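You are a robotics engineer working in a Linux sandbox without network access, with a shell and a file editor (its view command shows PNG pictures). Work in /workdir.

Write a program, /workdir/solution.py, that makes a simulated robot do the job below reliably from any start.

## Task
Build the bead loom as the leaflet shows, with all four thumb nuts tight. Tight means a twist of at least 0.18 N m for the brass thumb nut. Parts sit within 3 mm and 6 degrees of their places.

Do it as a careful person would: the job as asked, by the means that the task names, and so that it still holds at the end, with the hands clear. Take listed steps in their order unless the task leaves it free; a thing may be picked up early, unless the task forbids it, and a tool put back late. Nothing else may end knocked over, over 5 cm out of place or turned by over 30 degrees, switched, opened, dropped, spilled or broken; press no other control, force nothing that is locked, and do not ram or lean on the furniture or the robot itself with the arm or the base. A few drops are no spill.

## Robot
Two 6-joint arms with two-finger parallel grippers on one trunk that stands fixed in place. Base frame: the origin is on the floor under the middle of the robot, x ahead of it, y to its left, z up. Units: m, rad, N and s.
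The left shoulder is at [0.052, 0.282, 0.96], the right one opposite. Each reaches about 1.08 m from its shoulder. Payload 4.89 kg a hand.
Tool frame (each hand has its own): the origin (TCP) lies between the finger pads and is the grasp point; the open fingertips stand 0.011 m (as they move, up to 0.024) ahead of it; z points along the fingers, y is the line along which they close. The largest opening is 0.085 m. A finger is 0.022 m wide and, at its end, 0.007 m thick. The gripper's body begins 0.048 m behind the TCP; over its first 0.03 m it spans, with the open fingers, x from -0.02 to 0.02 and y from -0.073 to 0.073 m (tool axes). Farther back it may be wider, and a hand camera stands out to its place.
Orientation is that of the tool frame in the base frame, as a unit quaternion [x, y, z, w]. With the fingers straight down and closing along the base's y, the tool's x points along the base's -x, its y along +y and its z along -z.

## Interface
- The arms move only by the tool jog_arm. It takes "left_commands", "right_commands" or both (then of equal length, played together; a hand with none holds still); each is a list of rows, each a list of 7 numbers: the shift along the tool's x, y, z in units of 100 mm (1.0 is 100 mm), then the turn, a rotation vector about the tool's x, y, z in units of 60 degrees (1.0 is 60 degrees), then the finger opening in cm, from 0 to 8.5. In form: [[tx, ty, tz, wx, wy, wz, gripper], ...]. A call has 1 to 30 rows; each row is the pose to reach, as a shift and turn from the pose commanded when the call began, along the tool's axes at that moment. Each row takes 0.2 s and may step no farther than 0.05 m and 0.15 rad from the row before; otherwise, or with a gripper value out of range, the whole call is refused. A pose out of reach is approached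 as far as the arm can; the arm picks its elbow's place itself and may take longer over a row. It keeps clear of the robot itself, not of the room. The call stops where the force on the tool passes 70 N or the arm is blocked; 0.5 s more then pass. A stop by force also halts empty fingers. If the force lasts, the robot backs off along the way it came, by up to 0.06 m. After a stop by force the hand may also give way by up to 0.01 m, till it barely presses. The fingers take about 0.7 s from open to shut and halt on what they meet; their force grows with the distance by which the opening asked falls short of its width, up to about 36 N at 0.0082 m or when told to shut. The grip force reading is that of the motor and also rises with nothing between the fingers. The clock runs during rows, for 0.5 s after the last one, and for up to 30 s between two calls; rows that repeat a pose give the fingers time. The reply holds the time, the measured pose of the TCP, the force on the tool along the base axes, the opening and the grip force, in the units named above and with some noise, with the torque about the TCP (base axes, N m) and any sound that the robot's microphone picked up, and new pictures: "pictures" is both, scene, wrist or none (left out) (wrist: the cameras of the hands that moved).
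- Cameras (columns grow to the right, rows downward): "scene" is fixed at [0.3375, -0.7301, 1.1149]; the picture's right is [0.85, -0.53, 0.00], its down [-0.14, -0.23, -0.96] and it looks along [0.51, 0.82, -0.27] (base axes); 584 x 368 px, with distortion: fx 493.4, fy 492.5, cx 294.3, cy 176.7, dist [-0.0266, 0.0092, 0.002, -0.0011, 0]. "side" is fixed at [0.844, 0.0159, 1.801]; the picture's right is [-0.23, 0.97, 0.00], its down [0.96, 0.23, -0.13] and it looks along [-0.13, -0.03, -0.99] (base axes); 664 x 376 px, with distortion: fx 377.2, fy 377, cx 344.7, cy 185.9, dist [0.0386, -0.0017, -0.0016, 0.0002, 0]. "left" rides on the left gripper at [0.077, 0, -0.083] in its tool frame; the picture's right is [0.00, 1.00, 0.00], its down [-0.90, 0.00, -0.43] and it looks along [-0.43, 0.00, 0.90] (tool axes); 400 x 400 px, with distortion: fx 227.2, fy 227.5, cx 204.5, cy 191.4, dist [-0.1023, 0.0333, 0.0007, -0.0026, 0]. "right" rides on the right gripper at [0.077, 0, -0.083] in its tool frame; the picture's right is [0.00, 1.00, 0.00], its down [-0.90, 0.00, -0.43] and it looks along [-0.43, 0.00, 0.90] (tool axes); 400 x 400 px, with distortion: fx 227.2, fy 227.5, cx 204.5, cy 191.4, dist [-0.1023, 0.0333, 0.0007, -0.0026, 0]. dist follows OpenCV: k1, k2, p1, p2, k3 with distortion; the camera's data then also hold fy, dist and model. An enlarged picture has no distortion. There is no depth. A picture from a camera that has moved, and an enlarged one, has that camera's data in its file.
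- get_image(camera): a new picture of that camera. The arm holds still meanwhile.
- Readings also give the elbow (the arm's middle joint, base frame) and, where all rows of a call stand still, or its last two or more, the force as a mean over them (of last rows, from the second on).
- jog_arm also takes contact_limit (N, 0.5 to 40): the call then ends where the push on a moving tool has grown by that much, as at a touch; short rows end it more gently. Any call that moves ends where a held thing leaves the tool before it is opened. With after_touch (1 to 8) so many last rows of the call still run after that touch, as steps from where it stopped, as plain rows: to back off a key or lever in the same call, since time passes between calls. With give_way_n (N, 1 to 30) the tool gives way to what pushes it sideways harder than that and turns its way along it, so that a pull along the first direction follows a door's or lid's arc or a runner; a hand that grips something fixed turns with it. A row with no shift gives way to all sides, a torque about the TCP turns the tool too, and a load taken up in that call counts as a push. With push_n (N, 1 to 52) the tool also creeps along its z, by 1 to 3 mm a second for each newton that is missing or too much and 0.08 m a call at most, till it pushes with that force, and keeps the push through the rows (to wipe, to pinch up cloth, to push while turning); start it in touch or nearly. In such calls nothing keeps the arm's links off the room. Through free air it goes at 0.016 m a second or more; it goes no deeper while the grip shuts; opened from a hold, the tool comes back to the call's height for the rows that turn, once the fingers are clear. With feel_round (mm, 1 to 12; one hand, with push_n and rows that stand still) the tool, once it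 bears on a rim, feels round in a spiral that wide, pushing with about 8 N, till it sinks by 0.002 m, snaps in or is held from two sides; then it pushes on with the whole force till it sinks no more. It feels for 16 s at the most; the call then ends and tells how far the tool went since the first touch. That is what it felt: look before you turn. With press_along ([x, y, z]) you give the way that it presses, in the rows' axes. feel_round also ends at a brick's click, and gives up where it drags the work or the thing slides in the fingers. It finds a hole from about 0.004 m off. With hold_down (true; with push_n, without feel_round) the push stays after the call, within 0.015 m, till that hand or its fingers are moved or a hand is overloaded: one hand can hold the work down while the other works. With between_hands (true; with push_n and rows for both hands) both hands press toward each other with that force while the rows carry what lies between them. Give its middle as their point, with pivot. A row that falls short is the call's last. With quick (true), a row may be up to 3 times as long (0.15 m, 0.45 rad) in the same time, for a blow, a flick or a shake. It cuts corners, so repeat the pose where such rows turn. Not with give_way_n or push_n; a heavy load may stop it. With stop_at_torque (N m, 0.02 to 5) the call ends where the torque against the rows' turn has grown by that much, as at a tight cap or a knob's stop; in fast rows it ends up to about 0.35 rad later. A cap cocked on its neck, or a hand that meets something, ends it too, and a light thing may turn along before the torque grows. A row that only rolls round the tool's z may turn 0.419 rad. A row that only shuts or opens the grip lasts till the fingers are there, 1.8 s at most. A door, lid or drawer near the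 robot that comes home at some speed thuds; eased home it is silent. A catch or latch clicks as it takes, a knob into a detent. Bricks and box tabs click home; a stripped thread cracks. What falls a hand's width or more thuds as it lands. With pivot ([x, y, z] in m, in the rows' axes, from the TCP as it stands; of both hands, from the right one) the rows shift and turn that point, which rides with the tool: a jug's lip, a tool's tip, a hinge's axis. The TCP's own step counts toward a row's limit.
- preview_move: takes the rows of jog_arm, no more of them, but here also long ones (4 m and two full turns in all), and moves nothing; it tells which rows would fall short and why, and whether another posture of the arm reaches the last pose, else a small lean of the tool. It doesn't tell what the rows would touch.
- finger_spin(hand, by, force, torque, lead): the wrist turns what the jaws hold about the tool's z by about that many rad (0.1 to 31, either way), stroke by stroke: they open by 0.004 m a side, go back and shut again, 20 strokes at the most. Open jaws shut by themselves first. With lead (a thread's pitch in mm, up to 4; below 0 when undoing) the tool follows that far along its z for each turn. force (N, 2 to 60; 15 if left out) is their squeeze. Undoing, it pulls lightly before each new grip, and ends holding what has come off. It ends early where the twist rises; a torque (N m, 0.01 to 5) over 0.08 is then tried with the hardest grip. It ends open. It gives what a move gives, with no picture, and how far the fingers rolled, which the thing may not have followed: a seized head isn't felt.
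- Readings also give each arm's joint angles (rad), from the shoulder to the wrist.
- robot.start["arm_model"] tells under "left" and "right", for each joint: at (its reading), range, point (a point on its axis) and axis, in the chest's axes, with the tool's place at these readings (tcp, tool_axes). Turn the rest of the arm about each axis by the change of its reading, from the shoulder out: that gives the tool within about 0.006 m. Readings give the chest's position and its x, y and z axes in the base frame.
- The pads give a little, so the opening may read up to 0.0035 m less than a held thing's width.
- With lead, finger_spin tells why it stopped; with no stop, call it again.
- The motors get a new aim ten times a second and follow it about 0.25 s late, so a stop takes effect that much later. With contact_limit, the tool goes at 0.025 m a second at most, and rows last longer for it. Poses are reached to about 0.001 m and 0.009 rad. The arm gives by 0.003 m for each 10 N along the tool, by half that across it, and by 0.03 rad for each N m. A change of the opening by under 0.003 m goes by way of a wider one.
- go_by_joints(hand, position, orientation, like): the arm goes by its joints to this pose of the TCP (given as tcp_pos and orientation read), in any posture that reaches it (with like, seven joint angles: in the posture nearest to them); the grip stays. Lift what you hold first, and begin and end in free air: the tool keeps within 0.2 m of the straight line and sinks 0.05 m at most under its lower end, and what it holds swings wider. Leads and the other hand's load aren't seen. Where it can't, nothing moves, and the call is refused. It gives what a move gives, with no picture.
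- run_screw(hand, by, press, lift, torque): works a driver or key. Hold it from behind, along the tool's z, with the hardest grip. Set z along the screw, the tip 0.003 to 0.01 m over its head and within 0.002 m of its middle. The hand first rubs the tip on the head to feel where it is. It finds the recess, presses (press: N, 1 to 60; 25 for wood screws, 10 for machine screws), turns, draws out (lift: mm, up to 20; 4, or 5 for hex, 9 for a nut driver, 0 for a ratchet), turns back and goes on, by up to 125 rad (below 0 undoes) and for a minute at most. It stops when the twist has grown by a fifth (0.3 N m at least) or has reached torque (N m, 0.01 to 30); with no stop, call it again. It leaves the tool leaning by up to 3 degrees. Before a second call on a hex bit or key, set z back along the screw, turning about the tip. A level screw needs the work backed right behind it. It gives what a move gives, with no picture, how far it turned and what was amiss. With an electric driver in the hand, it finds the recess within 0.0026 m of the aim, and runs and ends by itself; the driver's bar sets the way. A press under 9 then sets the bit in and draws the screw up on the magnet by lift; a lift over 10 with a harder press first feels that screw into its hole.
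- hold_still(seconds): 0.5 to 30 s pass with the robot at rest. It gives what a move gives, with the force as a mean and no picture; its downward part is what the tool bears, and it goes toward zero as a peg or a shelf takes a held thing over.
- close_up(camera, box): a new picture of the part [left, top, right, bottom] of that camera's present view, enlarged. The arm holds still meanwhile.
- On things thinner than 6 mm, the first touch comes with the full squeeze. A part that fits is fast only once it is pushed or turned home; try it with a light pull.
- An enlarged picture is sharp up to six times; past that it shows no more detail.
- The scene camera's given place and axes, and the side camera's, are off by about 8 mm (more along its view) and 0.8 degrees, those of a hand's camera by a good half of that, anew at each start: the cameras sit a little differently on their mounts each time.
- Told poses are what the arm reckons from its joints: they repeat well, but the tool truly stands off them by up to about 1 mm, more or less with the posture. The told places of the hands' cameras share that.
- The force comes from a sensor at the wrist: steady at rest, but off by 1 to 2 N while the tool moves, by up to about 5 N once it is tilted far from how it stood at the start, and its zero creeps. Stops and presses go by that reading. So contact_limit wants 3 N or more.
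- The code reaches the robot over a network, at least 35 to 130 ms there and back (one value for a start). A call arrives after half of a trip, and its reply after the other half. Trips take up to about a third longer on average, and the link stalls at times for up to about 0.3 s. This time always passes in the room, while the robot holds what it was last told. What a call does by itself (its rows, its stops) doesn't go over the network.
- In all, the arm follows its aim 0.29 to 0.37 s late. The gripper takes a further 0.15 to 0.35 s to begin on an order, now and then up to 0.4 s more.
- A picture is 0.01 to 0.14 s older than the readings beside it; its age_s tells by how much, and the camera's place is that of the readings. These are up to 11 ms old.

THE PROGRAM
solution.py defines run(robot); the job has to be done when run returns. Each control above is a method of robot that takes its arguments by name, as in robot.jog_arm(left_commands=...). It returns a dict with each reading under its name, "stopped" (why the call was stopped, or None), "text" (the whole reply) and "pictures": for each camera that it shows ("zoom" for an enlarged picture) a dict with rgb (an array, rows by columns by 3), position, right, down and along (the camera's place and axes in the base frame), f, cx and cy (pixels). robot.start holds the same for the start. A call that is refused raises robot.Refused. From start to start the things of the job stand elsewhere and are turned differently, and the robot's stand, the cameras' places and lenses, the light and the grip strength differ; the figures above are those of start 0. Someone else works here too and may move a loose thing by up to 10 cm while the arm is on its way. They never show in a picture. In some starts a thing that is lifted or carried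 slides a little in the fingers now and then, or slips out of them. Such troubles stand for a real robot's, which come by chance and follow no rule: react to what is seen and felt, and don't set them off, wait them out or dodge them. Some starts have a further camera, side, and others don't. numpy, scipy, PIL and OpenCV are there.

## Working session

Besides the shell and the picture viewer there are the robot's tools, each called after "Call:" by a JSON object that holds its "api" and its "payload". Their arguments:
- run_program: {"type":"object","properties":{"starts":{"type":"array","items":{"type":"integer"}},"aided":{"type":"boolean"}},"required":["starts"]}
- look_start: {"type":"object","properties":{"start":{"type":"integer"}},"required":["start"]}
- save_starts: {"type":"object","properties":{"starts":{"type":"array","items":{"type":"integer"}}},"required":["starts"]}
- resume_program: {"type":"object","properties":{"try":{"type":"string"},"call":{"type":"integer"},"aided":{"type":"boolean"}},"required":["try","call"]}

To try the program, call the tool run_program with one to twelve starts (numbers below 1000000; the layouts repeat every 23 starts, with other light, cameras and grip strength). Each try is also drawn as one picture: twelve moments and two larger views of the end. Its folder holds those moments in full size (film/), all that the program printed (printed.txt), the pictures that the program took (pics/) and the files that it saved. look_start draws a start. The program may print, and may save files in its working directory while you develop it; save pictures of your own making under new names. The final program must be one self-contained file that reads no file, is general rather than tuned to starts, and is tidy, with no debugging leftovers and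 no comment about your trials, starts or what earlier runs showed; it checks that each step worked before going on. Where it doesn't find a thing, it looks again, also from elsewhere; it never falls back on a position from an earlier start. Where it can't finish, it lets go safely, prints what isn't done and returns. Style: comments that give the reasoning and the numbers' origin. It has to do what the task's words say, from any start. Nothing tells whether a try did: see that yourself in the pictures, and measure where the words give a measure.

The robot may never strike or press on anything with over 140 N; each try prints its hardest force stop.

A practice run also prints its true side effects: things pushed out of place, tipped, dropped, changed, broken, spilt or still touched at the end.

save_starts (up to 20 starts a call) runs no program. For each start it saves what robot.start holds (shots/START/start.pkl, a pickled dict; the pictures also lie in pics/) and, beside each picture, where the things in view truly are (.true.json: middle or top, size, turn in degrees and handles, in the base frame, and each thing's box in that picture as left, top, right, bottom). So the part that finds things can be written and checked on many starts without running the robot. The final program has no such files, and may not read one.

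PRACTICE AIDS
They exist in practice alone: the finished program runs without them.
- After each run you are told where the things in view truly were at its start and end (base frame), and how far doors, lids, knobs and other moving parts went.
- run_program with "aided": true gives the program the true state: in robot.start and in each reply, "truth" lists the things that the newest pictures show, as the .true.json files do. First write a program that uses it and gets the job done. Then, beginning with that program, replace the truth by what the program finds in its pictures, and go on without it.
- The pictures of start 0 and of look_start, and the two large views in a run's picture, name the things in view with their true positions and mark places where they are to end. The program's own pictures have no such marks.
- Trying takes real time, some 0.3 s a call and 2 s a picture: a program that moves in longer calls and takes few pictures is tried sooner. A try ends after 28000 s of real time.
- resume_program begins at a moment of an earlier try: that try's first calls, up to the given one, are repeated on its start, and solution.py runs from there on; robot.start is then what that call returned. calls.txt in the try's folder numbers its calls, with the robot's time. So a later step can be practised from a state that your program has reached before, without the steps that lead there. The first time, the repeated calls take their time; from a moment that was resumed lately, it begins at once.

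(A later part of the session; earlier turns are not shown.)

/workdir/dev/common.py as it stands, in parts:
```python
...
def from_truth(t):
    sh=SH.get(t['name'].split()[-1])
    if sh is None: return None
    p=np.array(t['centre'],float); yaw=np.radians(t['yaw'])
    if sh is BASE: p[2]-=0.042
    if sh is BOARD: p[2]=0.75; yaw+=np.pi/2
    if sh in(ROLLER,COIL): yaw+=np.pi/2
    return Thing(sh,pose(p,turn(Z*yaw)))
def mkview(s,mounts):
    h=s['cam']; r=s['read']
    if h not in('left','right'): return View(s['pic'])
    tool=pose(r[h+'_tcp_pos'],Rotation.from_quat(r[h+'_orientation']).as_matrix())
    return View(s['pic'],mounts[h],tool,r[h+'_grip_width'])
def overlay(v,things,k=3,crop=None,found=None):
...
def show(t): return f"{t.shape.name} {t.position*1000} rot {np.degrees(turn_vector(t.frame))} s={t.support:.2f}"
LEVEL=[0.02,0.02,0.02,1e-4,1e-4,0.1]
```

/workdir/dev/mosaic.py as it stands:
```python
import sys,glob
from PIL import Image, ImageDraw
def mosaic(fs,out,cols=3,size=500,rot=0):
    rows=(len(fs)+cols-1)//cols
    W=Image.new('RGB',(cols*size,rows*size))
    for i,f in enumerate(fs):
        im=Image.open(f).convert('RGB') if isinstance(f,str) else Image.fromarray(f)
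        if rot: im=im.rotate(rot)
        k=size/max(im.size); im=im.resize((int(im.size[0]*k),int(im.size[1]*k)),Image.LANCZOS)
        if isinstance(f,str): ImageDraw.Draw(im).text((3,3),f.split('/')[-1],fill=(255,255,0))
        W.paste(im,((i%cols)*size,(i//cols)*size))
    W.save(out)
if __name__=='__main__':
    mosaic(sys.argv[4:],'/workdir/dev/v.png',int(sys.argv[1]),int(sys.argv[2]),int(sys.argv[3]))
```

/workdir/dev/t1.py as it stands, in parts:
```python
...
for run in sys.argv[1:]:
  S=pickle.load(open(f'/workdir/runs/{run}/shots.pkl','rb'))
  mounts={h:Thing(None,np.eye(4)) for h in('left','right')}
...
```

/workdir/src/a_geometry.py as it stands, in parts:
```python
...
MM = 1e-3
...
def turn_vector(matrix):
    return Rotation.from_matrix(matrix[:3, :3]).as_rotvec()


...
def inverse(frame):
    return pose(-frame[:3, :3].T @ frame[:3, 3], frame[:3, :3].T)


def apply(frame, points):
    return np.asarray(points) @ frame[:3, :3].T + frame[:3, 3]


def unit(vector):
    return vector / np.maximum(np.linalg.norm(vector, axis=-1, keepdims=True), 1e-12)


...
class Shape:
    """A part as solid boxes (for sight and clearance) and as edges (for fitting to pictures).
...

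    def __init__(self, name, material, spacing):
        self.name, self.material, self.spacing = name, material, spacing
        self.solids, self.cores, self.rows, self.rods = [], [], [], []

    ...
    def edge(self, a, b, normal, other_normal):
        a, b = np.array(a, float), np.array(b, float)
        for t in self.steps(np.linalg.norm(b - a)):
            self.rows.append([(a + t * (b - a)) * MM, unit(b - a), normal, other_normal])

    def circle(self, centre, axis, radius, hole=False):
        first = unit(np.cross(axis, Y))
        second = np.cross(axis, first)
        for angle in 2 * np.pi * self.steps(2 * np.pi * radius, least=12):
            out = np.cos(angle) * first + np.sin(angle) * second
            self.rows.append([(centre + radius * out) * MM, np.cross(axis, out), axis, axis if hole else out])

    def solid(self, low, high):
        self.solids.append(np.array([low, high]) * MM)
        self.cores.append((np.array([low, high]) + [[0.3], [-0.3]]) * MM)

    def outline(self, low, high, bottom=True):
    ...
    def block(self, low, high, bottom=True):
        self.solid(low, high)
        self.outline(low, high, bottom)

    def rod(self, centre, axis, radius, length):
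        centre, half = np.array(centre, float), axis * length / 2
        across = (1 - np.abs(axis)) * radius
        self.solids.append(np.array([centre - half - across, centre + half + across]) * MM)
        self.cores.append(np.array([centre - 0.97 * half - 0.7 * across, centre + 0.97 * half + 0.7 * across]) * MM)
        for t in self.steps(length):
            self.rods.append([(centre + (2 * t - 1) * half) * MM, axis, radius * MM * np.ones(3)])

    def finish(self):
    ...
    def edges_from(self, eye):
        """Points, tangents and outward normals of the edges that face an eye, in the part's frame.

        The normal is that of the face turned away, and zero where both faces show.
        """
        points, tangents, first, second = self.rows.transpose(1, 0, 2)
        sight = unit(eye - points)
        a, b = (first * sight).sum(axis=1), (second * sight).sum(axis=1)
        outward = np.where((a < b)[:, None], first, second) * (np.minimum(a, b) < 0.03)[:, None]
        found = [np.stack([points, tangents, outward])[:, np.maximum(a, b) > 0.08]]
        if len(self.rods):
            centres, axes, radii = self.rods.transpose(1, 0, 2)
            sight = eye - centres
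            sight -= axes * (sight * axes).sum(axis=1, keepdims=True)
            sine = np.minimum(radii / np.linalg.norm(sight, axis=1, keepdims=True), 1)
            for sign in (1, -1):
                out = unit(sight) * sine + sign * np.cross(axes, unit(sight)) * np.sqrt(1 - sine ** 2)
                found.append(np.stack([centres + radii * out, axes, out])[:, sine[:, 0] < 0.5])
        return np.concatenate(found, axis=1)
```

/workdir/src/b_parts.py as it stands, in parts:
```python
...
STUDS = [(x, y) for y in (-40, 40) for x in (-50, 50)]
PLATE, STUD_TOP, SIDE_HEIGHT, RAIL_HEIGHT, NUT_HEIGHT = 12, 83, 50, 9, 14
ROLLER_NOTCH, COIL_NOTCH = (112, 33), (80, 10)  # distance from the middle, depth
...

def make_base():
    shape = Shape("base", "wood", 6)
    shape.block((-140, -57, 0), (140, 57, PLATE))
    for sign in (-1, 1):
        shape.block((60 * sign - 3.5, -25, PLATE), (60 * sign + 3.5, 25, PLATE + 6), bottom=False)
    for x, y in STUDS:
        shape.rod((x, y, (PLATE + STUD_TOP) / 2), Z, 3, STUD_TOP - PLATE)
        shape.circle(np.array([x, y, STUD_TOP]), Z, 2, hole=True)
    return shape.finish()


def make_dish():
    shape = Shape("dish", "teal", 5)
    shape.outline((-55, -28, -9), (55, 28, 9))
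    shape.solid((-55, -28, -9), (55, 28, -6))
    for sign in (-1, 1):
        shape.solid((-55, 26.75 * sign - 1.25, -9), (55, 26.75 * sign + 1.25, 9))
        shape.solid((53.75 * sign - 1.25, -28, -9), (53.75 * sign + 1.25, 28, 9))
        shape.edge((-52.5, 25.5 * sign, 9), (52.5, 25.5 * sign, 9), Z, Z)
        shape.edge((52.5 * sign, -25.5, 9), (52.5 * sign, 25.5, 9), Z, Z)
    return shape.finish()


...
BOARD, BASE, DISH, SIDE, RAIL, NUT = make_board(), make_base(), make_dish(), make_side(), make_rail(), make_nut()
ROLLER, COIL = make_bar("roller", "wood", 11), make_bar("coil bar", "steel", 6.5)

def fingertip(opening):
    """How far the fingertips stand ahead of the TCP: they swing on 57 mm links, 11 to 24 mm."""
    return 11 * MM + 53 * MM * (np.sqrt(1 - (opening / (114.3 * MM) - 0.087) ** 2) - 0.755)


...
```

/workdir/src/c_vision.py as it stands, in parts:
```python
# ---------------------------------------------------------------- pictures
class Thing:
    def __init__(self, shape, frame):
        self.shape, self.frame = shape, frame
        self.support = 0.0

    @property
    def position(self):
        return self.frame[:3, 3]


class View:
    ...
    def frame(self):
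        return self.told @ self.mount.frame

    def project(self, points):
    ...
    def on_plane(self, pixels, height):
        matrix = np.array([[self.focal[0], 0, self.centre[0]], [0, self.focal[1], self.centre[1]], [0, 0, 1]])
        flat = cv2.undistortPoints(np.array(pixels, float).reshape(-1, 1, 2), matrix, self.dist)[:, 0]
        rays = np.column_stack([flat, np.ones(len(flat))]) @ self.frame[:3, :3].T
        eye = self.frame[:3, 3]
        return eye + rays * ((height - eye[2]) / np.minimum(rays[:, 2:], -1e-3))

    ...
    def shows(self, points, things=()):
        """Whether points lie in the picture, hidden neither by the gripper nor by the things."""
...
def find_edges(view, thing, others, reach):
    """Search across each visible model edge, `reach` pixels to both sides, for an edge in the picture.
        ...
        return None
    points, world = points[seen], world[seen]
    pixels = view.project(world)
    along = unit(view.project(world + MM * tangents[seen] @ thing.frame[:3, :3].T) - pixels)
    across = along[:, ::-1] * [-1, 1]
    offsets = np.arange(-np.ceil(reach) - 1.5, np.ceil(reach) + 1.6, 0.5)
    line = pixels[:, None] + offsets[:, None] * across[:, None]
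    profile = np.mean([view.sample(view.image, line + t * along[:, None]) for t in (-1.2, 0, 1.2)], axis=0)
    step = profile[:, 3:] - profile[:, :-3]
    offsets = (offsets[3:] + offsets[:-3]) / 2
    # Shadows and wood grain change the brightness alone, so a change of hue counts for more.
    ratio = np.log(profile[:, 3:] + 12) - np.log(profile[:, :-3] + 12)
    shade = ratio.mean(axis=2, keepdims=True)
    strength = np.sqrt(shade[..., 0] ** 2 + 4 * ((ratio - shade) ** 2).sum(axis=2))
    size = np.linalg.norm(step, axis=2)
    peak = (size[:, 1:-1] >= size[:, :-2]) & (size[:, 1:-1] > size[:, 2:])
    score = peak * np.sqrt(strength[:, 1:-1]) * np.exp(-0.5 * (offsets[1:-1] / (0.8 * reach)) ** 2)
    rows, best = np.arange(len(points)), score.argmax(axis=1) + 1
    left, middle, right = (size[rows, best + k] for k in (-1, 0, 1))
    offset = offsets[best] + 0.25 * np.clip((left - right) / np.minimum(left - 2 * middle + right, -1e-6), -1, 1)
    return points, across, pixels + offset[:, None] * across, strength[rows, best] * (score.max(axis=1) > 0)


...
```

View /workdir/dev/v.png

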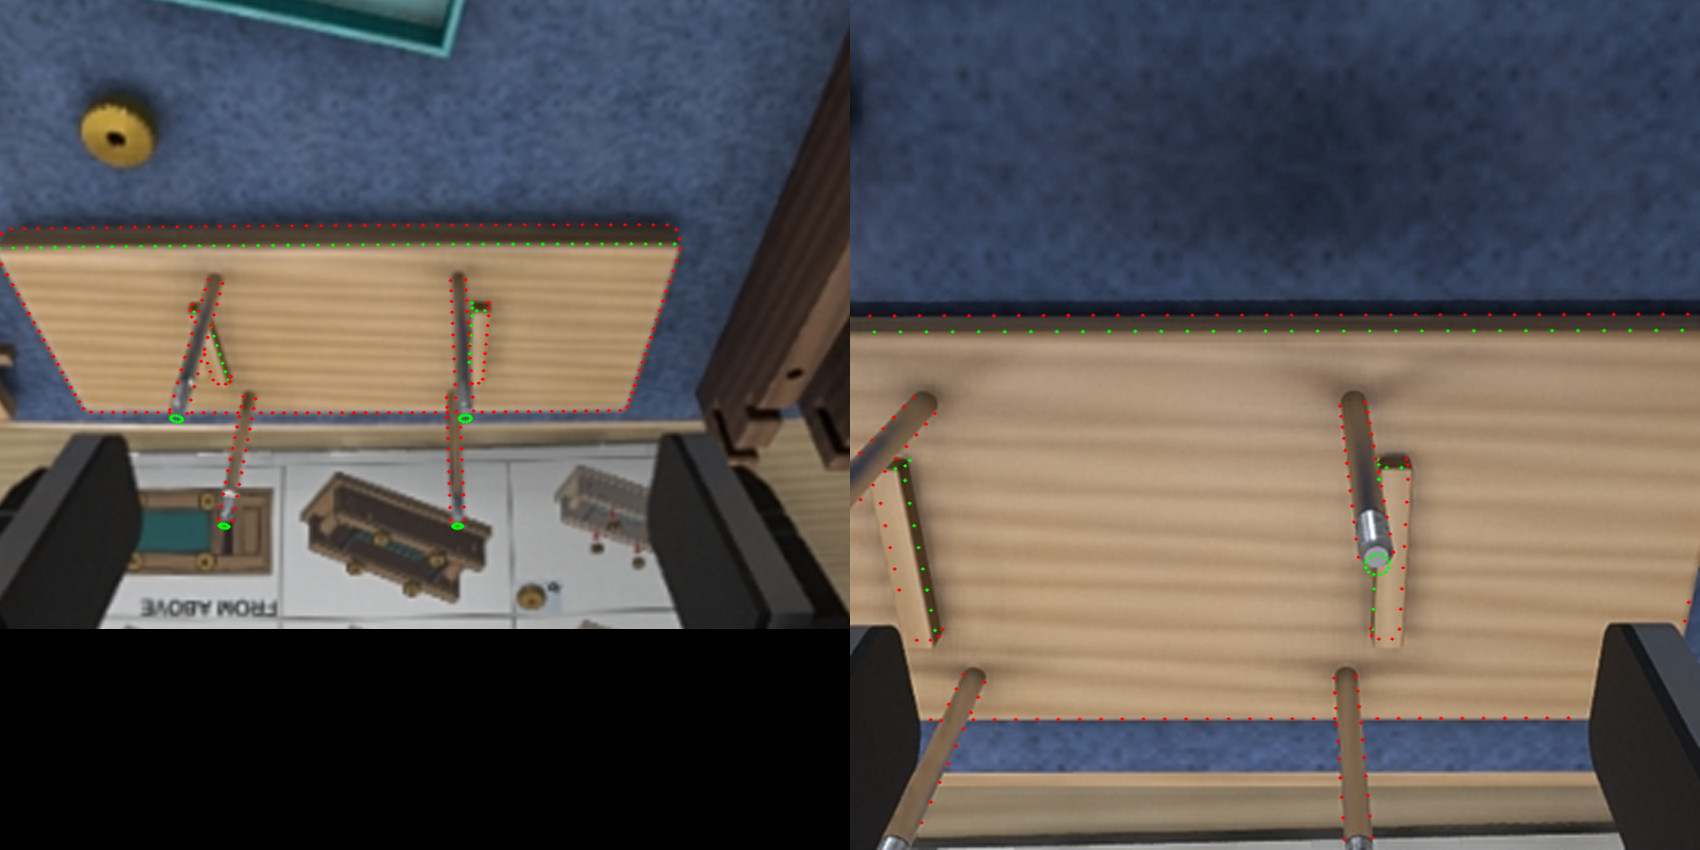

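```bash
cd /workdir; python3 - <<'EOF'
import re
s=open('src/a_geometry.py').read()
s=s.replace('''    def __init__(self, name, material, spacing):
        self.name, self.material, self.spacing = name, material, spacing
''','''    def __init__(self, name, material, spacing, rounding=0.0):
        self.name, self.material, self.spacing, self.rounding = name, material, spacing, rounding * MM
''')
s=s.replace('''        outward = np.where((a < b)[:, None], first, second) * (np.minimum(a, b) < 0.03)[:, None]
''','''        rim = (np.minimum(a, b) < 0.03)[:, None]
        # A rounded edge shows its outline where the line of sight grazes the rounding.
        corner = (first + second) * (np.abs((first * second).sum(axis=1)) < 0.1)[:, None]
        grazed = unit(np.cross(tangents, sight))
        grazed *= np.sign((grazed * (first + second)).sum(axis=1))[:, None]
        outward = grazed * rim
        points = points + self.rounding * (np.where(rim, grazed, unit(corner)) * corner.any(axis=1)[:, None] - corner)
''')
s=s.replace("The normal is that of the face turned away, and zero where both faces show.","The normal is zero for an edge that is not on the outline.")
s=s.replace("(np.array([low, high]) + [[0.3], [-0.3]]) * MM","(np.array([low, high]) + [[0.8], [-0.8]]) * MM")
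open('src/a_geometry.py','w').write(s)
EOF
cat > dev/t2.py <<'EOF'
from common import *
from scipy.optimize import least_squares
def mk(p):
    L,Wd,Pl,rd,sx,sy,top,fi,fo,fl,fh,sr,tr=p
    shape = Shape("base", "wood", 6,rd)
    shape.steps=lambda length,least=2:(np.arange(n:=max(least,{True:30,False:10}[length>150] if length>20 else least))+0.5)/n
    shape.block((-L, -Wd, 0), (L, Wd, Pl))
    for sign in (-1, 1):
        shape.block((min(fi*sign,fo*sign), -fl, Pl), (max(fi*sign,fo*sign), fl, Pl + fh), bottom=False)
    for x, y in itertools.product((-sx,sx),(-sy,sy)):
        shape.rod((x, y, (Pl + top) / 2), Z, sr, top - Pl)
        shape.circle(np.array([x, y, top]), Z, tr, hole=True)
    return shape.finish()
def dimfit(mk,p,data,free,its=6,names=None):
    # data: list of (thing, views, others)
    p=np.array(p,float)
    for it in range(its):
        sh=mk(p); A=[];B=[]
        for t,V,cal,fr in data:
            t.shape=sh
            fit([t],V,fr,(3,2,1.5),calibrate=cal)
            Js=[];Ps=[];Rs=[]
            for v in V:
                m=find_edges(v,t,[],2)
                if m is None: continue
                pts,ac,fo,st=m
                eye=apply(inverse(t.frame),v.frame[:3,3])
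                P0=sh.edges_from(eye)[0]
                idx=np.linalg.norm(pts[:,None]-P0[None],axis=2).argmin(1)
                W=apply(t.frame,pts); u=v.project(W); r=((fo-u)*ac).sum(1)
                J=np.zeros((len(r),len(p)))
                for k in free:
                    q=p.copy(); q[k]+=0.01
                    P1=SHS.setdefault((it,k,id(mk)),None) or SHS.__setitem__((it,k,id(mk)),mk(q)) or SHS[(it,k,id(mk))]
                    P1=P1.edges_from(eye)[0]
                    if len(P1)!=len(P0): continue
                    J[:,k]=((v.project(apply(t.frame,P1[idx]))-u)*ac).sum(1)/0.01
                sl=np.array([((v.project(W+1e-4*e)-u)*ac).sum(1)/1e-4 for e in np.eye(3)]).T
                loc=sl@v.frame[:3,:3]
                Pp=np.hstack([np.hstack([sl,np.cross(W-t.position,sl)])*np.array(fr),cal*np.hstack([loc*0.005,0.01*np.cross(apply(inverse(v.frame),W),loc)])])
                w=np.sqrt(np.clip((st-0.04)/0.3,0,1)/(1+(r/0.7)**2)**2)*(np.abs(J).max(1)<20)
                Js.append(J*w[:,None]);Ps.append(Pp*w[:,None]);Rs.append(r*w)
            if not Js: continue
            J,Pp,r=map(np.concatenate,(Js,Ps,Rs))
            K=np.linalg.solve(Pp.T@Pp+np.eye(12),Pp.T)
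            A.append(J-Pp@(K@J));B.append(r-Pp@(K@r))
        A=np.concatenate(A);B=np.concatenate(B)
        p+=np.linalg.solve(A.T@A+np.eye(len(p))*0.5,A.T@B)
    print(p,'rms',B.std().round(3))
    SHS.clear()
    return p
SHS={}
if __name__=='__main__':
  data=[]
  for run in ('007_start0','007_start15'):
    S=pickle.load(open(f'/workdir/runs/{run}/shots.pkl','rb'))
    mounts={h:Thing(None,np.eye(4)) for h in('left','right')}
    for h in mounts:
        V=[mkview(s,mounts) for s in S if s['cam']==h and s['tag'] in('cal','calz')]
        b=from_truth([t for s in S for t in s['truth'] if 'base' in t['name']][0])
        b.shape=mk([140,57,15,1,50,40,83,56.5,63.5,26,6,3,2])
        fit([b],V,LEVEL,(10,8,5,3,2,1.5),calibrate=True)
        data.append((b,V,True,LEVEL))
  print('L,Wd,Pl,rd,sx,sy,top,fi,fo,fl,fh,sr,tr')
  dimfit(mk,[140,57,15,1,50,40,83,56.5,63.5,26,6,3,2],data,range(13))
  for b,V,_,_ in data: print(show(b),V[0].mount.position*1000,np.degrees(turn_vector(V[0].mount.frame)))
EOF
cd dev; python3 t2.py
```

```text
L,Wd,Pl,rd,sx,sy,top,fi,fo,fl,fh,sr,tr
[138.91  56.26  12.93   0.03  49.88  39.88  80.24  56.54  63.25  25.51   7.23   2.88   1.8 ] rms 0.2
base [874.65  25.16 752.27] rot [  0.     0.   -89.67] s=0.89 [ 4.52 -1.2   2.78] [ 0.35  0.23 -0.22]
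base [875.83  24.72 753.49] rot [  0.     0.01 -90.03] s=0.93 [2.69 2.04 9.49] [-0.1   0.22  0.18]
base [876.17 -24.78 753.04] rot [  0.    -0.   -89.75] s=0.89 [-0.31  5.47  0.19] [ 0.27 -0.19  0.36]
base [874.79 -23.12 752.96] rot [ -0.    -0.   -89.77] s=0.88 [0.71 4.49 1.68] [ 0.33 -0.29 -0.55]
```

```bash
cd /workdir; python3 - <<'EOF'
s=open('src/b_parts.py').read()
a=s.index('def make_base'); b=s.index('def make_dish')
s=s[:a]+'''def make_base():
    shape = Shape("base", "wood", 6)
    shape.block((-139.2, -56.4, 3), (139.2, 56.4, PLATE))  # to the middle of its rounded edges
    for sign in (-1, 1):
        shape.block((60 * sign - 3.4, -25.6, PLATE), (60 * sign + 3.4, 25.6, PLATE + 7), bottom=False)
    for x, y in STUDS:
        shape.rod((x, y, (PLATE + STUD_TOP - 1.5) / 2), Z, 2.9, STUD_TOP - 1.5 - PLATE)
        shape.circle(np.array([x, y, STUD_TOP]), Z, 1.8, hole=True)
    return shape.finish()


'''+s[b:]
s=s.replace("= 12, 83, 50, 9, 14","= 15.8, 83.2, 50, 9, 14")
open('src/b_parts.py','w').write(s)
EOF
cat > dev/t3.py <<'EOF'
from common import *
def fingers(w):
    sh=Shape('fingers','black',2); g=w/2/MM; tip=fingertip(w)/MM
    sh.block((-11,g,tip-37.5),(11,g+7,tip)); sh.block((-11,-g-7,tip-37.5),(11,-g,tip))
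    return sh.finish()
ims=[]
for run in ('007_start0','007_start15'):
    S=pickle.load(open(f'/workdir/runs/{run}/shots.pkl','rb'))
    mounts={h:Thing(None,np.eye(4)) for h in('left','right')}
    for h in ['left']:
        V=[mkview(s,mounts) for s in S if s['cam']==h and s['tag'] in('cal','calz')]
        b=from_truth([t for s in S for t in s['truth'] if 'base' in t['name']][0])
        fit([b],V,[0.02,0.02,1e-5,1e-4,1e-4,0.1],(10,8,5,3,2,1.5),calibrate=True)
        print(show(b),V[0].mount.position*1000,np.degrees(turn_vector(V[0].mount.frame)))
        for s in S:
            if s['cam']==h and s['tag']=='g' and abs(s['read'][h+'_grip_width']-0.016)>0.003 and abs(s['read'][h+'_grip_width']-0.056)>0.003:
                v=mkview(s,mounts); t=Thing(fingers(s['read'][h+'_grip_width']),v.tool); tool=v.tool; v.tool=None
                v.rgb=(255*(v.rgb/255)**0.6).astype(np.uint8)
                im=overlay(v,[t],4)
                v.tool=tool
                yy,xx=np.mgrid[0:400:2,0:400:2]; P=v.on_plane(np.c_[xx.ravel(),yy.ravel()],0.75)
                m=(~v.shows(P)).reshape(xx.shape).astype(np.uint8)
                cs,_=cv2.findContours(m,cv2.RETR_LIST,cv2.CHAIN_APPROX_NONE)
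                cv2.drawContours(im,[c*8+2 for c in cs],-1,(255,255,0),1)
                ims.append(im[760:,:])
cv2.imwrite('/workdir/dev/v.png',cv2.resize(np.vstack([np.hstack([ims[0][:,400:1200],ims[4][:,400:1200]]),ims[2]]),None,fx=0.9,fy=0.9)[...,::-1])
EOF
cd dev; python3 t3.py
```

```text
base [874.64  25.03 750.  ] rot [  0.     0.   -89.72] s=0.91 [ 4.57 -1.12  1.74] [ 0.32  0.22 -0.17]
base [876.24 -24.85 750.  ] rot [  0.    -0.   -89.69] s=0.91 [-0.51  5.36 -0.21] [ 0.26 -0.15  0.31]
```

View /workdir/dev/v.png

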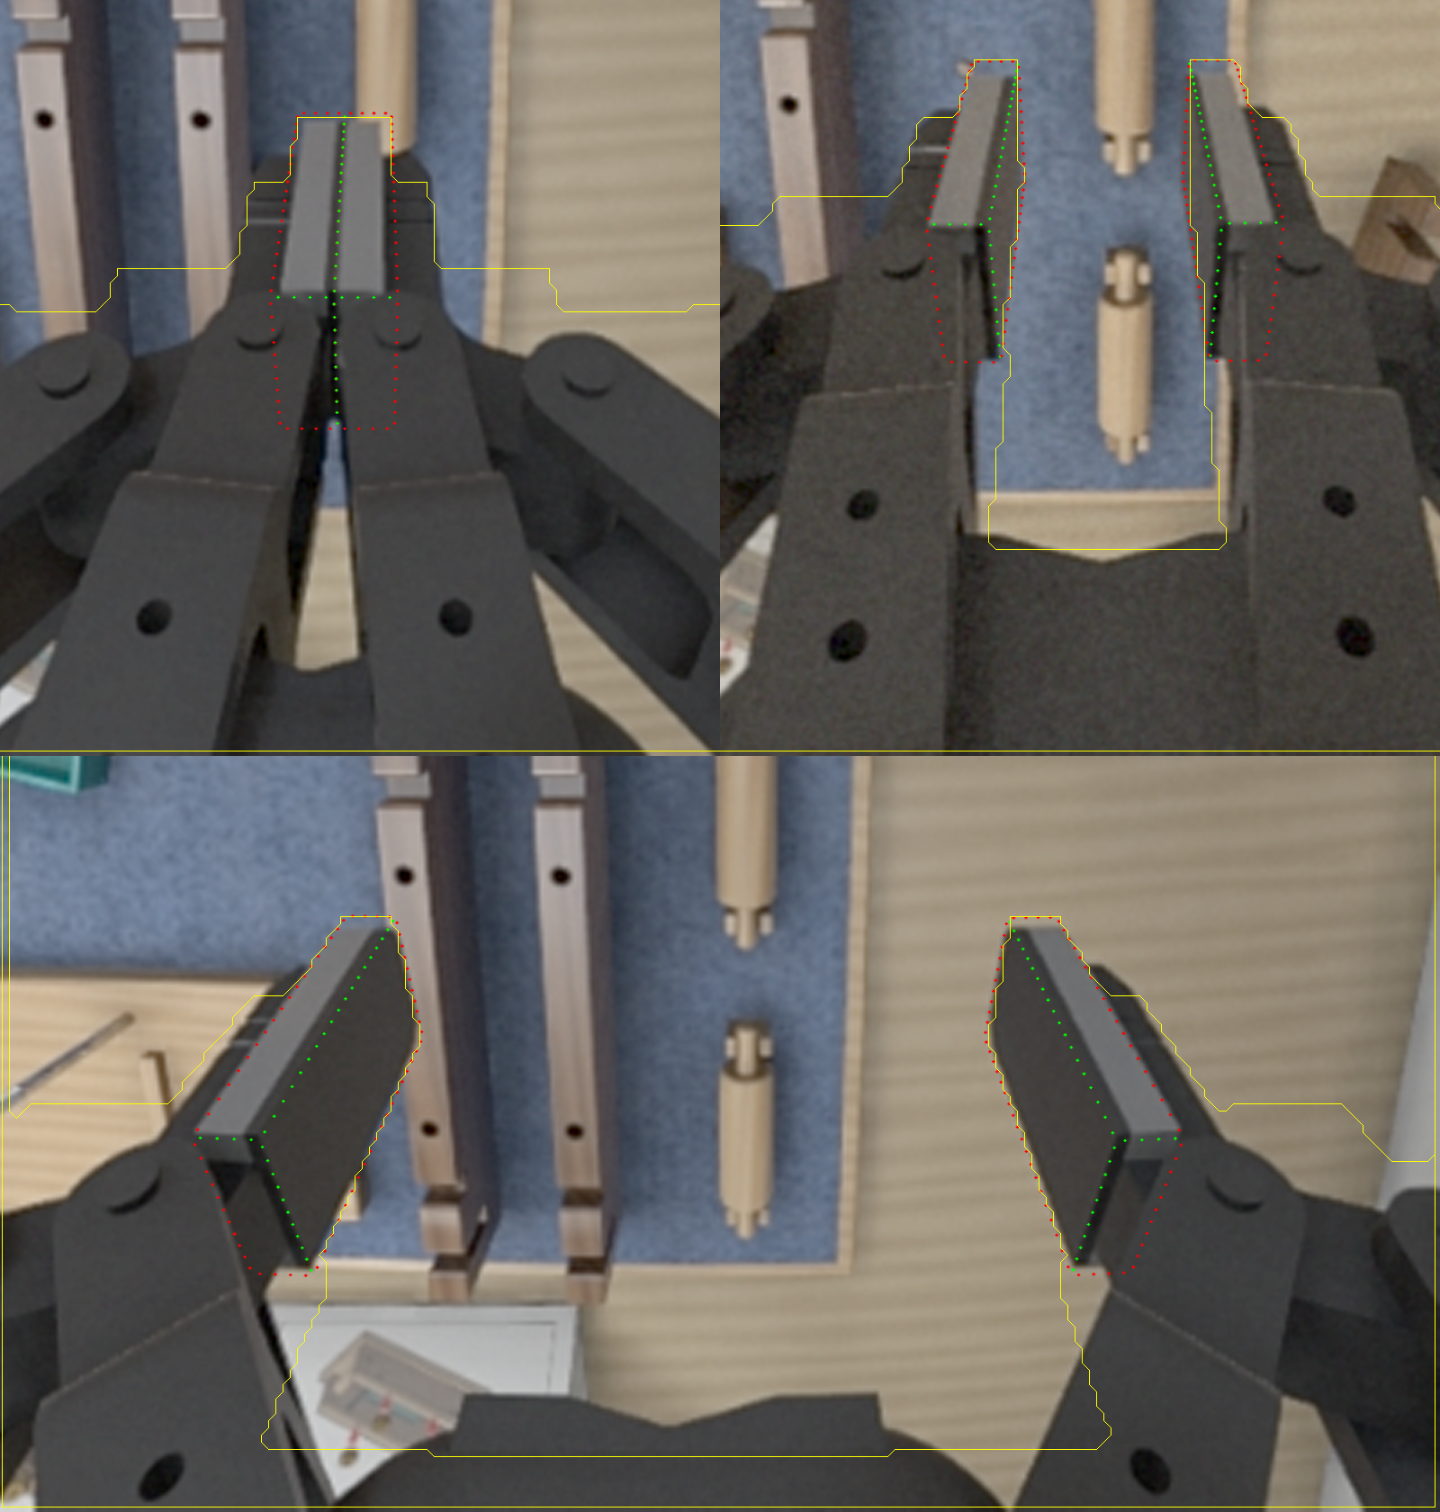

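```bash
cd /workdir; cat > dev/t4.py <<'EOF'
from common import *
from t2 import dimfit
def load(run): return pickle.load(open(f'/workdir/runs/{run}/shots.pkl','rb'))
D={}
for st,runs in((0,('007_start0','004_start0')),(15,('007_start15',))):
    S=[s for r in runs for s in load(r)]
    mounts={h:Thing(None,np.eye(4)) for h in('left','right')}
    tr={(t['name'],tuple(t['centre'])):t for s in S for t in s['truth']}
    for h in mounts:
        V=[mkview(s,mounts) for s in S if s['cam']==h and s['tag'] not in('g','leaf')]
        T=[from_truth(t) for t in tr.values() if t['tilt'] in(0,15) and from_truth(t)]
        big=[t for t in T if t.shape in(BASE,RAIL,SIDE)]
        fit([t for t in T if t.shape is BASE],V,[0.02,0.02,1e-5,1e-4,1e-4,0.1],(10,8,5,3,2,1.5),calibrate=True)
        fit(big,V,[0.002,0.002,0.001,1e-4,1e-4,0.01],(3,2,1.5,1.5),calibrate=True)
        print(st,h,mounts[h].position*1000,np.degrees(turn_vector(mounts[h].frame)))
        for t in big: print('    ',show(t))
        D[st,h]=(T,V,[(mkview(s,mounts),s['read'][h+'_grip_width']) for s in S if s['cam']==h and s['tag']=='g'])
def data(shape,hands=('left','right'),fr=[0.002,0.002,0.002,1e-4,1e-4,0.02]):
    return [(t,V,False,fr) for (st,h),(T,V,_) in D.items() if h in hands for t in T if t.shape.name==shape.name]
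def fixsteps(shape,sp):
    shape.steps=lambda length,least=2:(np.arange(n:=max(least,int(round(2**round(np.log2(max(length,1))+0.21)/sp))))+0.5)/n
def rail(p):
    L,W,H,rd,hx,hr=p
    s=Shape('rail','wood',4,rd); fixsteps(s,4); s.block((-L,-W,-H),(L,W,H))
    for sg in(-1,1): s.circle(np.array([hx*sg,0,H]),Z,hr,hole=True)
    return s.finish()
print('rail L W H rd hx hr'); dimfit(rail,[130,8,4.5,0.5,50,3.5],data(RAIL,['right']),range(6))
def side(p):
    L,W,H,rd,hx,hr,c1,d1,w1,c2,d2,w2,ch=p
    shape = Shape("side", "dark", 4,rd); fixsteps(shape,4); top=H
    half = [(0, top)]
    for middle, depth,w in ((c1,d1,w1),(c2,d2,w2)):
        half += [(middle - w-ch, top), (middle - w, top - ch), (middle - w, top - depth),
                 (middle + w, top - depth), (middle + w, top - ch), (middle + w+ch, top)]
    half += [(L, top), (L, -top)]
    profile = np.array([(-x, z) for x, z in half[:0:-1]] + half[1:], float)
    corners = np.insert(profile, 1, 0, axis=1)
    ways = unit(np.roll(corners, -1, axis=0) - corners)
    normals = np.cross(ways, Y)
    for i, corner in enumerate(corners):
        following = corners[(i + 1) % len(corners)]
        if np.linalg.norm(following - corner) > 5:
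            for sign in (-1, 1):
                shape.edge(corner + W * sign * Y, following + W * sign * Y, normals[i], sign * Y)
        if ways[i] @ normals[i - 1] < 0:
            shape.edge(corner - W * Y, corner + W * Y, normals[i - 1], normals[i])
    for sign in (-1, 1):
        for a, b, depth in ((0, c1-w1-1, 0), (75, 85, d1), (c1+w1+1, c2-w2-1, 0), (107, 117, d2),(c2+w2+1, L, 0)):
            shape.solid((min(a * sign, b * sign), -W, -top), (max(a * sign, b * sign), W, top - depth))
        shape.circle(np.array([hx * sign, 0, top]),  Z, hr, hole=True)
    return shape.finish()
print('side L,W,H,rd,hx,hr,c1,d1,w1,c2,d2,w2,ch'); ds=data(SIDE,['left']); dimfit(side,[130,8,25,0.3,50,3.5,80,10,5,112,33,5,2],ds,range(13))
def dish(p):
    L,W,H,rd,t=p
    shape = Shape("dish", "teal", 5,rd); fixsteps(shape,4)
    shape.outline((-L, -W, -H), (L,W,H)); shape.solid((-L,-W,-H), (L,W, -6))
    for sign in (-1, 1):
        shape.solid((-55, 26.75 * sign - 1.25, -9), (55, 26.75 * sign + 1.25, 9))
        shape.solid((53.75 * sign - 1.25, -28, -9), (53.75 * sign + 1.25, 28, 9))
        shape.edge((-52.5, (W-t) * sign, H), (52.5, (W-t) * sign, H), Z, Z)
        shape.edge(((L-t) * sign, -25.5, H), ((L-t) * sign, 25.5, H), Z, Z)
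    return shape.finish()
print('dish L W H rd t'); dimfit(dish,[55,28,9,0.2,2.5],data(DISH),range(5))
def bar(p,name):
    R,B,r,L=p
    shape = Shape(name, '', 3); fixsteps(shape,3); shape.rod((0, 0, 0), X, R, 2*B)
    for sign in (-1, 1):
        shape.rod(((L+B)/2 * sign, 0, 0), X, r, L-B); shape.circle(B * sign * X, sign * X, R); shape.circle(L * sign * X, sign * X, r)
    return shape.finish()
dr=data(ROLLER,['left']);dc=data(COIL,['right'])
print('roller R B r L'); dimfit(lambda p:bar(p,'roller'),[11,30,4,50],dr,range(4))
print('coil'); dimfit(lambda p:bar(p,'coil bar'),[6.5,30,4,50],dc,range(4))
for t,*_ in dr+dc: print(show(t))
def nut(p):
    R,r,H,h=p
    shape = Shape("nut", "brass", 3); fixsteps(shape,3); shape.rod((0, 0, 0), Z, R, 2*H)
    for face in (-1, 1):
        shape.circle(face * H * Z, face * Z, r); shape.circle(face * H * Z, face * Z, h, hole=True)
    return shape.finish()
print('nut R r H h'); dimfit(nut,[12.8,12.6,7,3.4],data(NUT),range(4))
def board(p):
    a,b,c,d,h=p
    shape = Shape("board", "felt", 12); fixsteps(shape,12)
    shape.block((-a, -b, -h), (a, b, 0)); shape.outline((-c, -d, 0), (c, d, 0), bottom=False)
    return shape.finish()
db=data(BOARD); print('board'); dimfit(board,[165,360,159,354,10],db,range(5))
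for t,*_ in db: print(show(t))
def pads(p,w):
    xh,y0,y1,z0,z1=p
    sh=Shape('fingers','black',2); fixsteps(sh,2); g=w/2/MM; tip=fingertip(w)/MM
    for s in(-1,1):
        sh.edge((xh,s*(g+y1),tip-z0+2),(xh,s*(g+y1),tip-5),X,X)
        sh.edge((xh,s*(g+y0),tip-z0+2),(xh,s*(g+y0),tip-5),X,X)
        sh.edge((xh,s*(g+y0+1),tip-z0),(xh,s*(g+y1-1),tip-z0),X,X)
        sh.edge((xh,s*(g+y0+1),tip-z1),(xh,s*(g+y1-1),tip-z1),X,X)
    sh.solid((0,0,-200),(2,2,-198))
    return sh.finish()
for k in (0,2,3,4):
  print('opening',k)
  for key,(_,_,G) in D.items():
    v,w=G[k]; t=Thing(None,v.tool); v.tool=None
    print(key,w,end=' ');dimfit(lambda p:pads(p,w),[11,1.3,6.7,37.5,2],[(t,[v],False,[1e-7]*6)],range(1,5),its=3)
T,V,_=D[0,'left']; T2,V2,_=D[0,'right']
mosaic([overlay(v,[t for t in T if t.shape.name in('side','roller')],2) for v in (V[-4],V[-2])]+[overlay(V2[-3],[t for t in T2 if t.shape.name in('rail','coil bar')],2)],'/workdir/dev/v.png',3,650)
EOF
cd dev; python3 t4.py
```

```text
0 left [ 5.26 -1.08  1.89] [0.37 0.07 0.11]
     base [874.41  24.88 749.62] rot [  0.     0.   -90.05] s=0.90
     side [809.41 214.96 774.84] rot [ 0.    0.   -0.01] s=0.88
     rail [ 809.46 -165.41  761.34] rot [-0.  0.  0.] s=0.99
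     side [809.31 269.93 774.97] rot [0.   0.   0.01] s=0.87
     rail [ 809.19 -214.95  761.63] rot [-0.    0.    0.02] s=0.98
0 right [2.7  2.16 9.27] [-0.03  0.23  0.17]
     base [875.84  24.87 750.25] rot [ -0.     0.   -90.03] s=0.92
     side [810.59 215.01 775.45] rot [ 0.    0.   -0.08] s=0.91
     rail [ 810.89 -165.01  762.44] rot [-0.    0.    0.05] s=0.93
     side [810.39 270.32 775.25] rot [ 0.    0.   -0.19] s=0.67
     rail [ 810.96 -214.94  762.22] rot [0.   0.   0.04] s=0.92
15 left [ 0.51  5.05 -0.1 ] [ 0.2  -0.36  0.52]
     base [876.14 -24.98 749.86] rot [  0.    -0.   -89.96] s=0.89
     side [810.88 165.17 774.45] rot [ 0.   -0.    0.09] s=0.89
     rail [ 811.28 -214.78  762.12] rot [-0.    0.    0.02] s=0.99
     side [931.62 368.46 764.98] rot [  0.    -0.   -17.28] s=0.91
     rail [ 811.6  -265.24  761.46] rot [-0.    0.   -0.13] s=0.94
15 right [1.44 4.61 1.1 ] [ 0.36 -0.45 -0.27]
     base [874.94 -23.22 750.11] rot [ -0.     0.   -90.08] s=0.89
     side [809.98 167.28 774.89] rot [ 0.   0.  -0.1] s=0.92
     rail [ 809.87 -212.93  762.25] rot [-0.    0.   -0.01] s=0.90
     side [930.56 369.66 765.16] rot [ -0.    -0.   -16.79] s=0.92
     rail [ 809.78 -263.05  762.01] rot [-0.    0.    0.04] s=0.92
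rail L W H rd hx hr
[129.7    8.03   4.29  -0.21  49.94   3.31] rms 0.203
side L,W,H,rd,hx,hr,c1,d1,w1,c2,d2,w2,ch
[129.69   7.87  24.72  -0.41  50.     3.27  79.84   9.97   4.93 111.99  30.7    4.89   0.64] rms 0.206
dish L W H rd t
[54.9  27.93  8.51  0.13  2.78] rms 0.193
roller R B r L
[10.67 30.47  3.56 49.52] rms 0.217
coil
[ 5.98 29.9   3.89 49.35] rms 0.234
roller [883.1  333.77 766.72] rot [ 0.    0.   -0.38] s=0.75
roller [749.07 333.92 766.17] rot [-0.    0.    0.05] s=0.79
roller [884.53 283.96 766.16] rot [-0.   -0.   -0.08] s=0.84
roller [750.49 283.99 765.81] rot [-0.    0.    0.17] s=0.89
coil bar [ 884.55 -280.6   766.39] rot [-0.    0.    0.76] s=0.68
coil bar [ 750.62 -280.88  765.87] rot [-0.   -0.   -0.23] s=0.78
coil bar [ 884.56 -328.94  764.88] rot [ 0.    0.   -0.01] s=0.60
coil bar [ 749.11 -329.65  766.78] rot [ 0.   -0.    2.04] s=0.43
nut R r H h
[12.22 12.41  5.01  2.92] rms 0.244
board
[163.6  358.27 157.05 351.7   12.42] rms 0.18
board [809.29  25.49 748.74] rot [ 0.02  0.01 -0.  ] s=0.87
board [810.67  24.39 749.1 ] rot [0.02 0.01 0.01] s=0.91
board [811.24 -24.4  748.81] rot [0.01 0.   0.06] s=0.94
board [809.82 -23.53 748.91] rot [ 0.02  0.01 -0.06] s=0.93
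opening 0
(0, 'left') 0.0 [11.    0.73  5.72 36.55  1.94] rms 0.187
(0, 'right') 0.0 [11.    1.01  6.49 37.58  2.39] rms 0.169
(15, 'left') 0.0 [11.    0.75  6.57 37.2   3.12] rms 0.187
(15, 'right') 0.0 [11.    1.44  7.1  37.82  3.01] rms 0.107
opening 2
(0, 'left') 0.0261 [11.    1.6   6.75 37.46  1.34] rms 0.11
(0, 'right') 0.0261 [11.    1.17  6.15 38.44  1.85] rms 0.165
(15, 'left') 0.026 [11.    1.33  6.42 37.34  2.45] rms 0.139
(15, 'right') 0.026 [11.    2.16  6.9  37.55  2.61] rms 0.127
opening 3
(0, 'left') 0.0562 [11.    1.59  6.76 37.76  1.62] rms 0.107
(0, 'right') 0.0562 [11.    0.78  6.27 38.45  1.87] rms 0.216
(15, 'left') 0.056 [11.    1.17  6.25 37.33  2.94] rms 0.143
(15, 'right') 0.056 [11.    2.07  6.88 37.62  2.65] rms 0.092
opening 4
(0, 'left') 0.0846 [11.    2.06  7.21 36.63  2.28] rms 0.121
(0, 'right') 0.0846 [11.    0.74  5.88 37.45  2.  ] rms 0.207
(15, 'left') 0.0848 [11.    1.13  6.27 37.5   2.34] rms 0.179
(15, 'right') 0.0848 [11.    2.02  7.3  37.94  2.11] rms 0.156
```

View /workdir/dev/v.png

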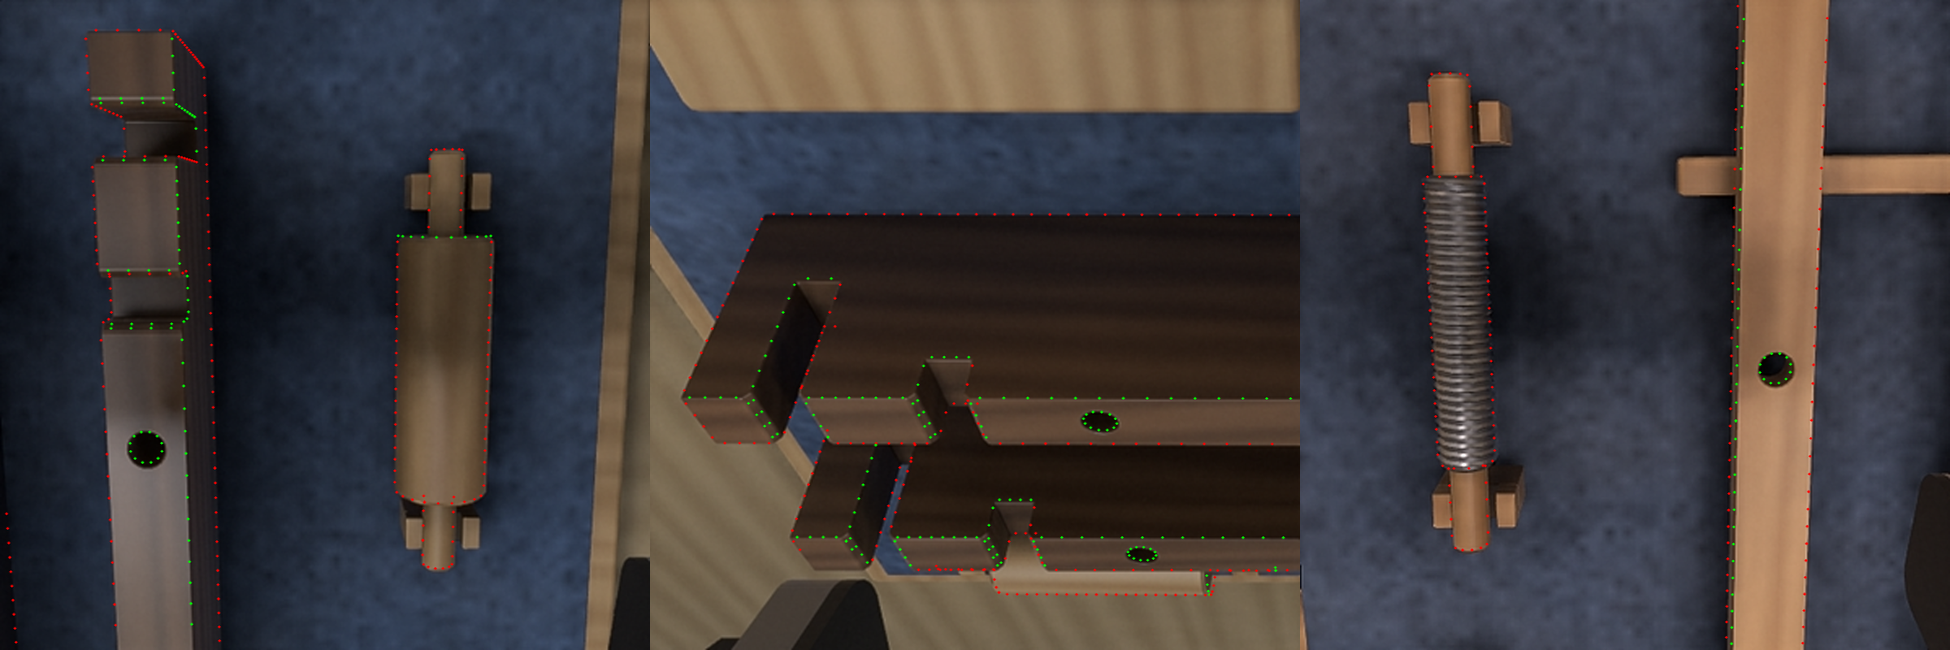

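```bash
cd /workdir; python3 - <<'EOF'
s=open('src/c_vision.py').read()
s=s.replace("    step = profile[:, 3:] - profile[:, :-3]\n","    light = (profile / 255) ** GAMMA\n    step = light[:, 3:] - light[:, :-3]\n")
s=s.replace("class Thing:","GAMMA = 1.0\n\n\nclass Thing:")
s=s.replace("-1e-6), -1, 1)","-1e-9), -1, 1)")
open('src/c_vision.py','w').write(s)
EOF
cat > dev/t5.py <<'EOF'
src=open('t4.py').read()
pre=src[:src.index("def dish")]
import re
pre=re.sub(r"\nprint\('(rail|side) L.*","",pre).replace("print(st,h","(st,h").replace("print('    ',show(t))","pass")
import common
for g in (1.0,1.6,2.2):
    common.GAMMA=g
    exec(pre)
    print('gamma',g)
    for zoom in (False,True):
        f=lambda d:[(t,[v for v in V if (v.dist.any()!=zoom)],c,[1e-7]*6 if zoom else fr) for t,V,c,fr in d]
        dimfit(rail,[130,8,4.5,0.0,50,3.5],f(data(RAIL,['right'])),(1,5),its=3)
        dimfit(side,[130,8,25,0.,50,3.5,80,10,5,112,31,5,1.5],f(data(SIDE,['left'])),(1,5),its=3)
EOF
cd dev; python3 t5.py
```

```text
gamma 1.0
[130.     8.06   4.5    0.    50.     3.31] rms 0.202
[130.     7.94  25.     0.    50.     3.27  80.    10.     5.   112.    31.     5.     1.5 ] rms 0.209
[130.     7.62   4.5    0.    50.     3.41] rms 0.133
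[130.     7.91  25.     0.    50.     3.52  80.    10.     5.   112.    31.     5.     1.5 ] rms 0.257
gamma 1.6
[130.     7.93   4.5    0.    50.     3.54] rms 0.198
[130.     7.93  25.     0.    50.     3.53  80.    10.     5.   112.    31.     5.     1.5 ] rms 0.206
[130.     8.14   4.5    0.    50.     3.42] rms 0.231
[130.     7.9   25.     0.    50.     3.53  80.    10.     5.   112.    31.     5.     1.5 ] rms 0.255
gamma 2.2
[130.     7.82   4.5    0.    50.     3.71] rms 0.2
[130.     7.91  25.     0.    50.     3.7   80.    10.     5.   112.    31.     5.     1.5 ] rms 0.212
[130.     8.27   4.5    0.    50.     3.43] rms 0.252
[130.     7.92  25.     0.    50.     3.61  80.    10.     5.   112.    31.     5.     1.5 ] rms 0.246
```

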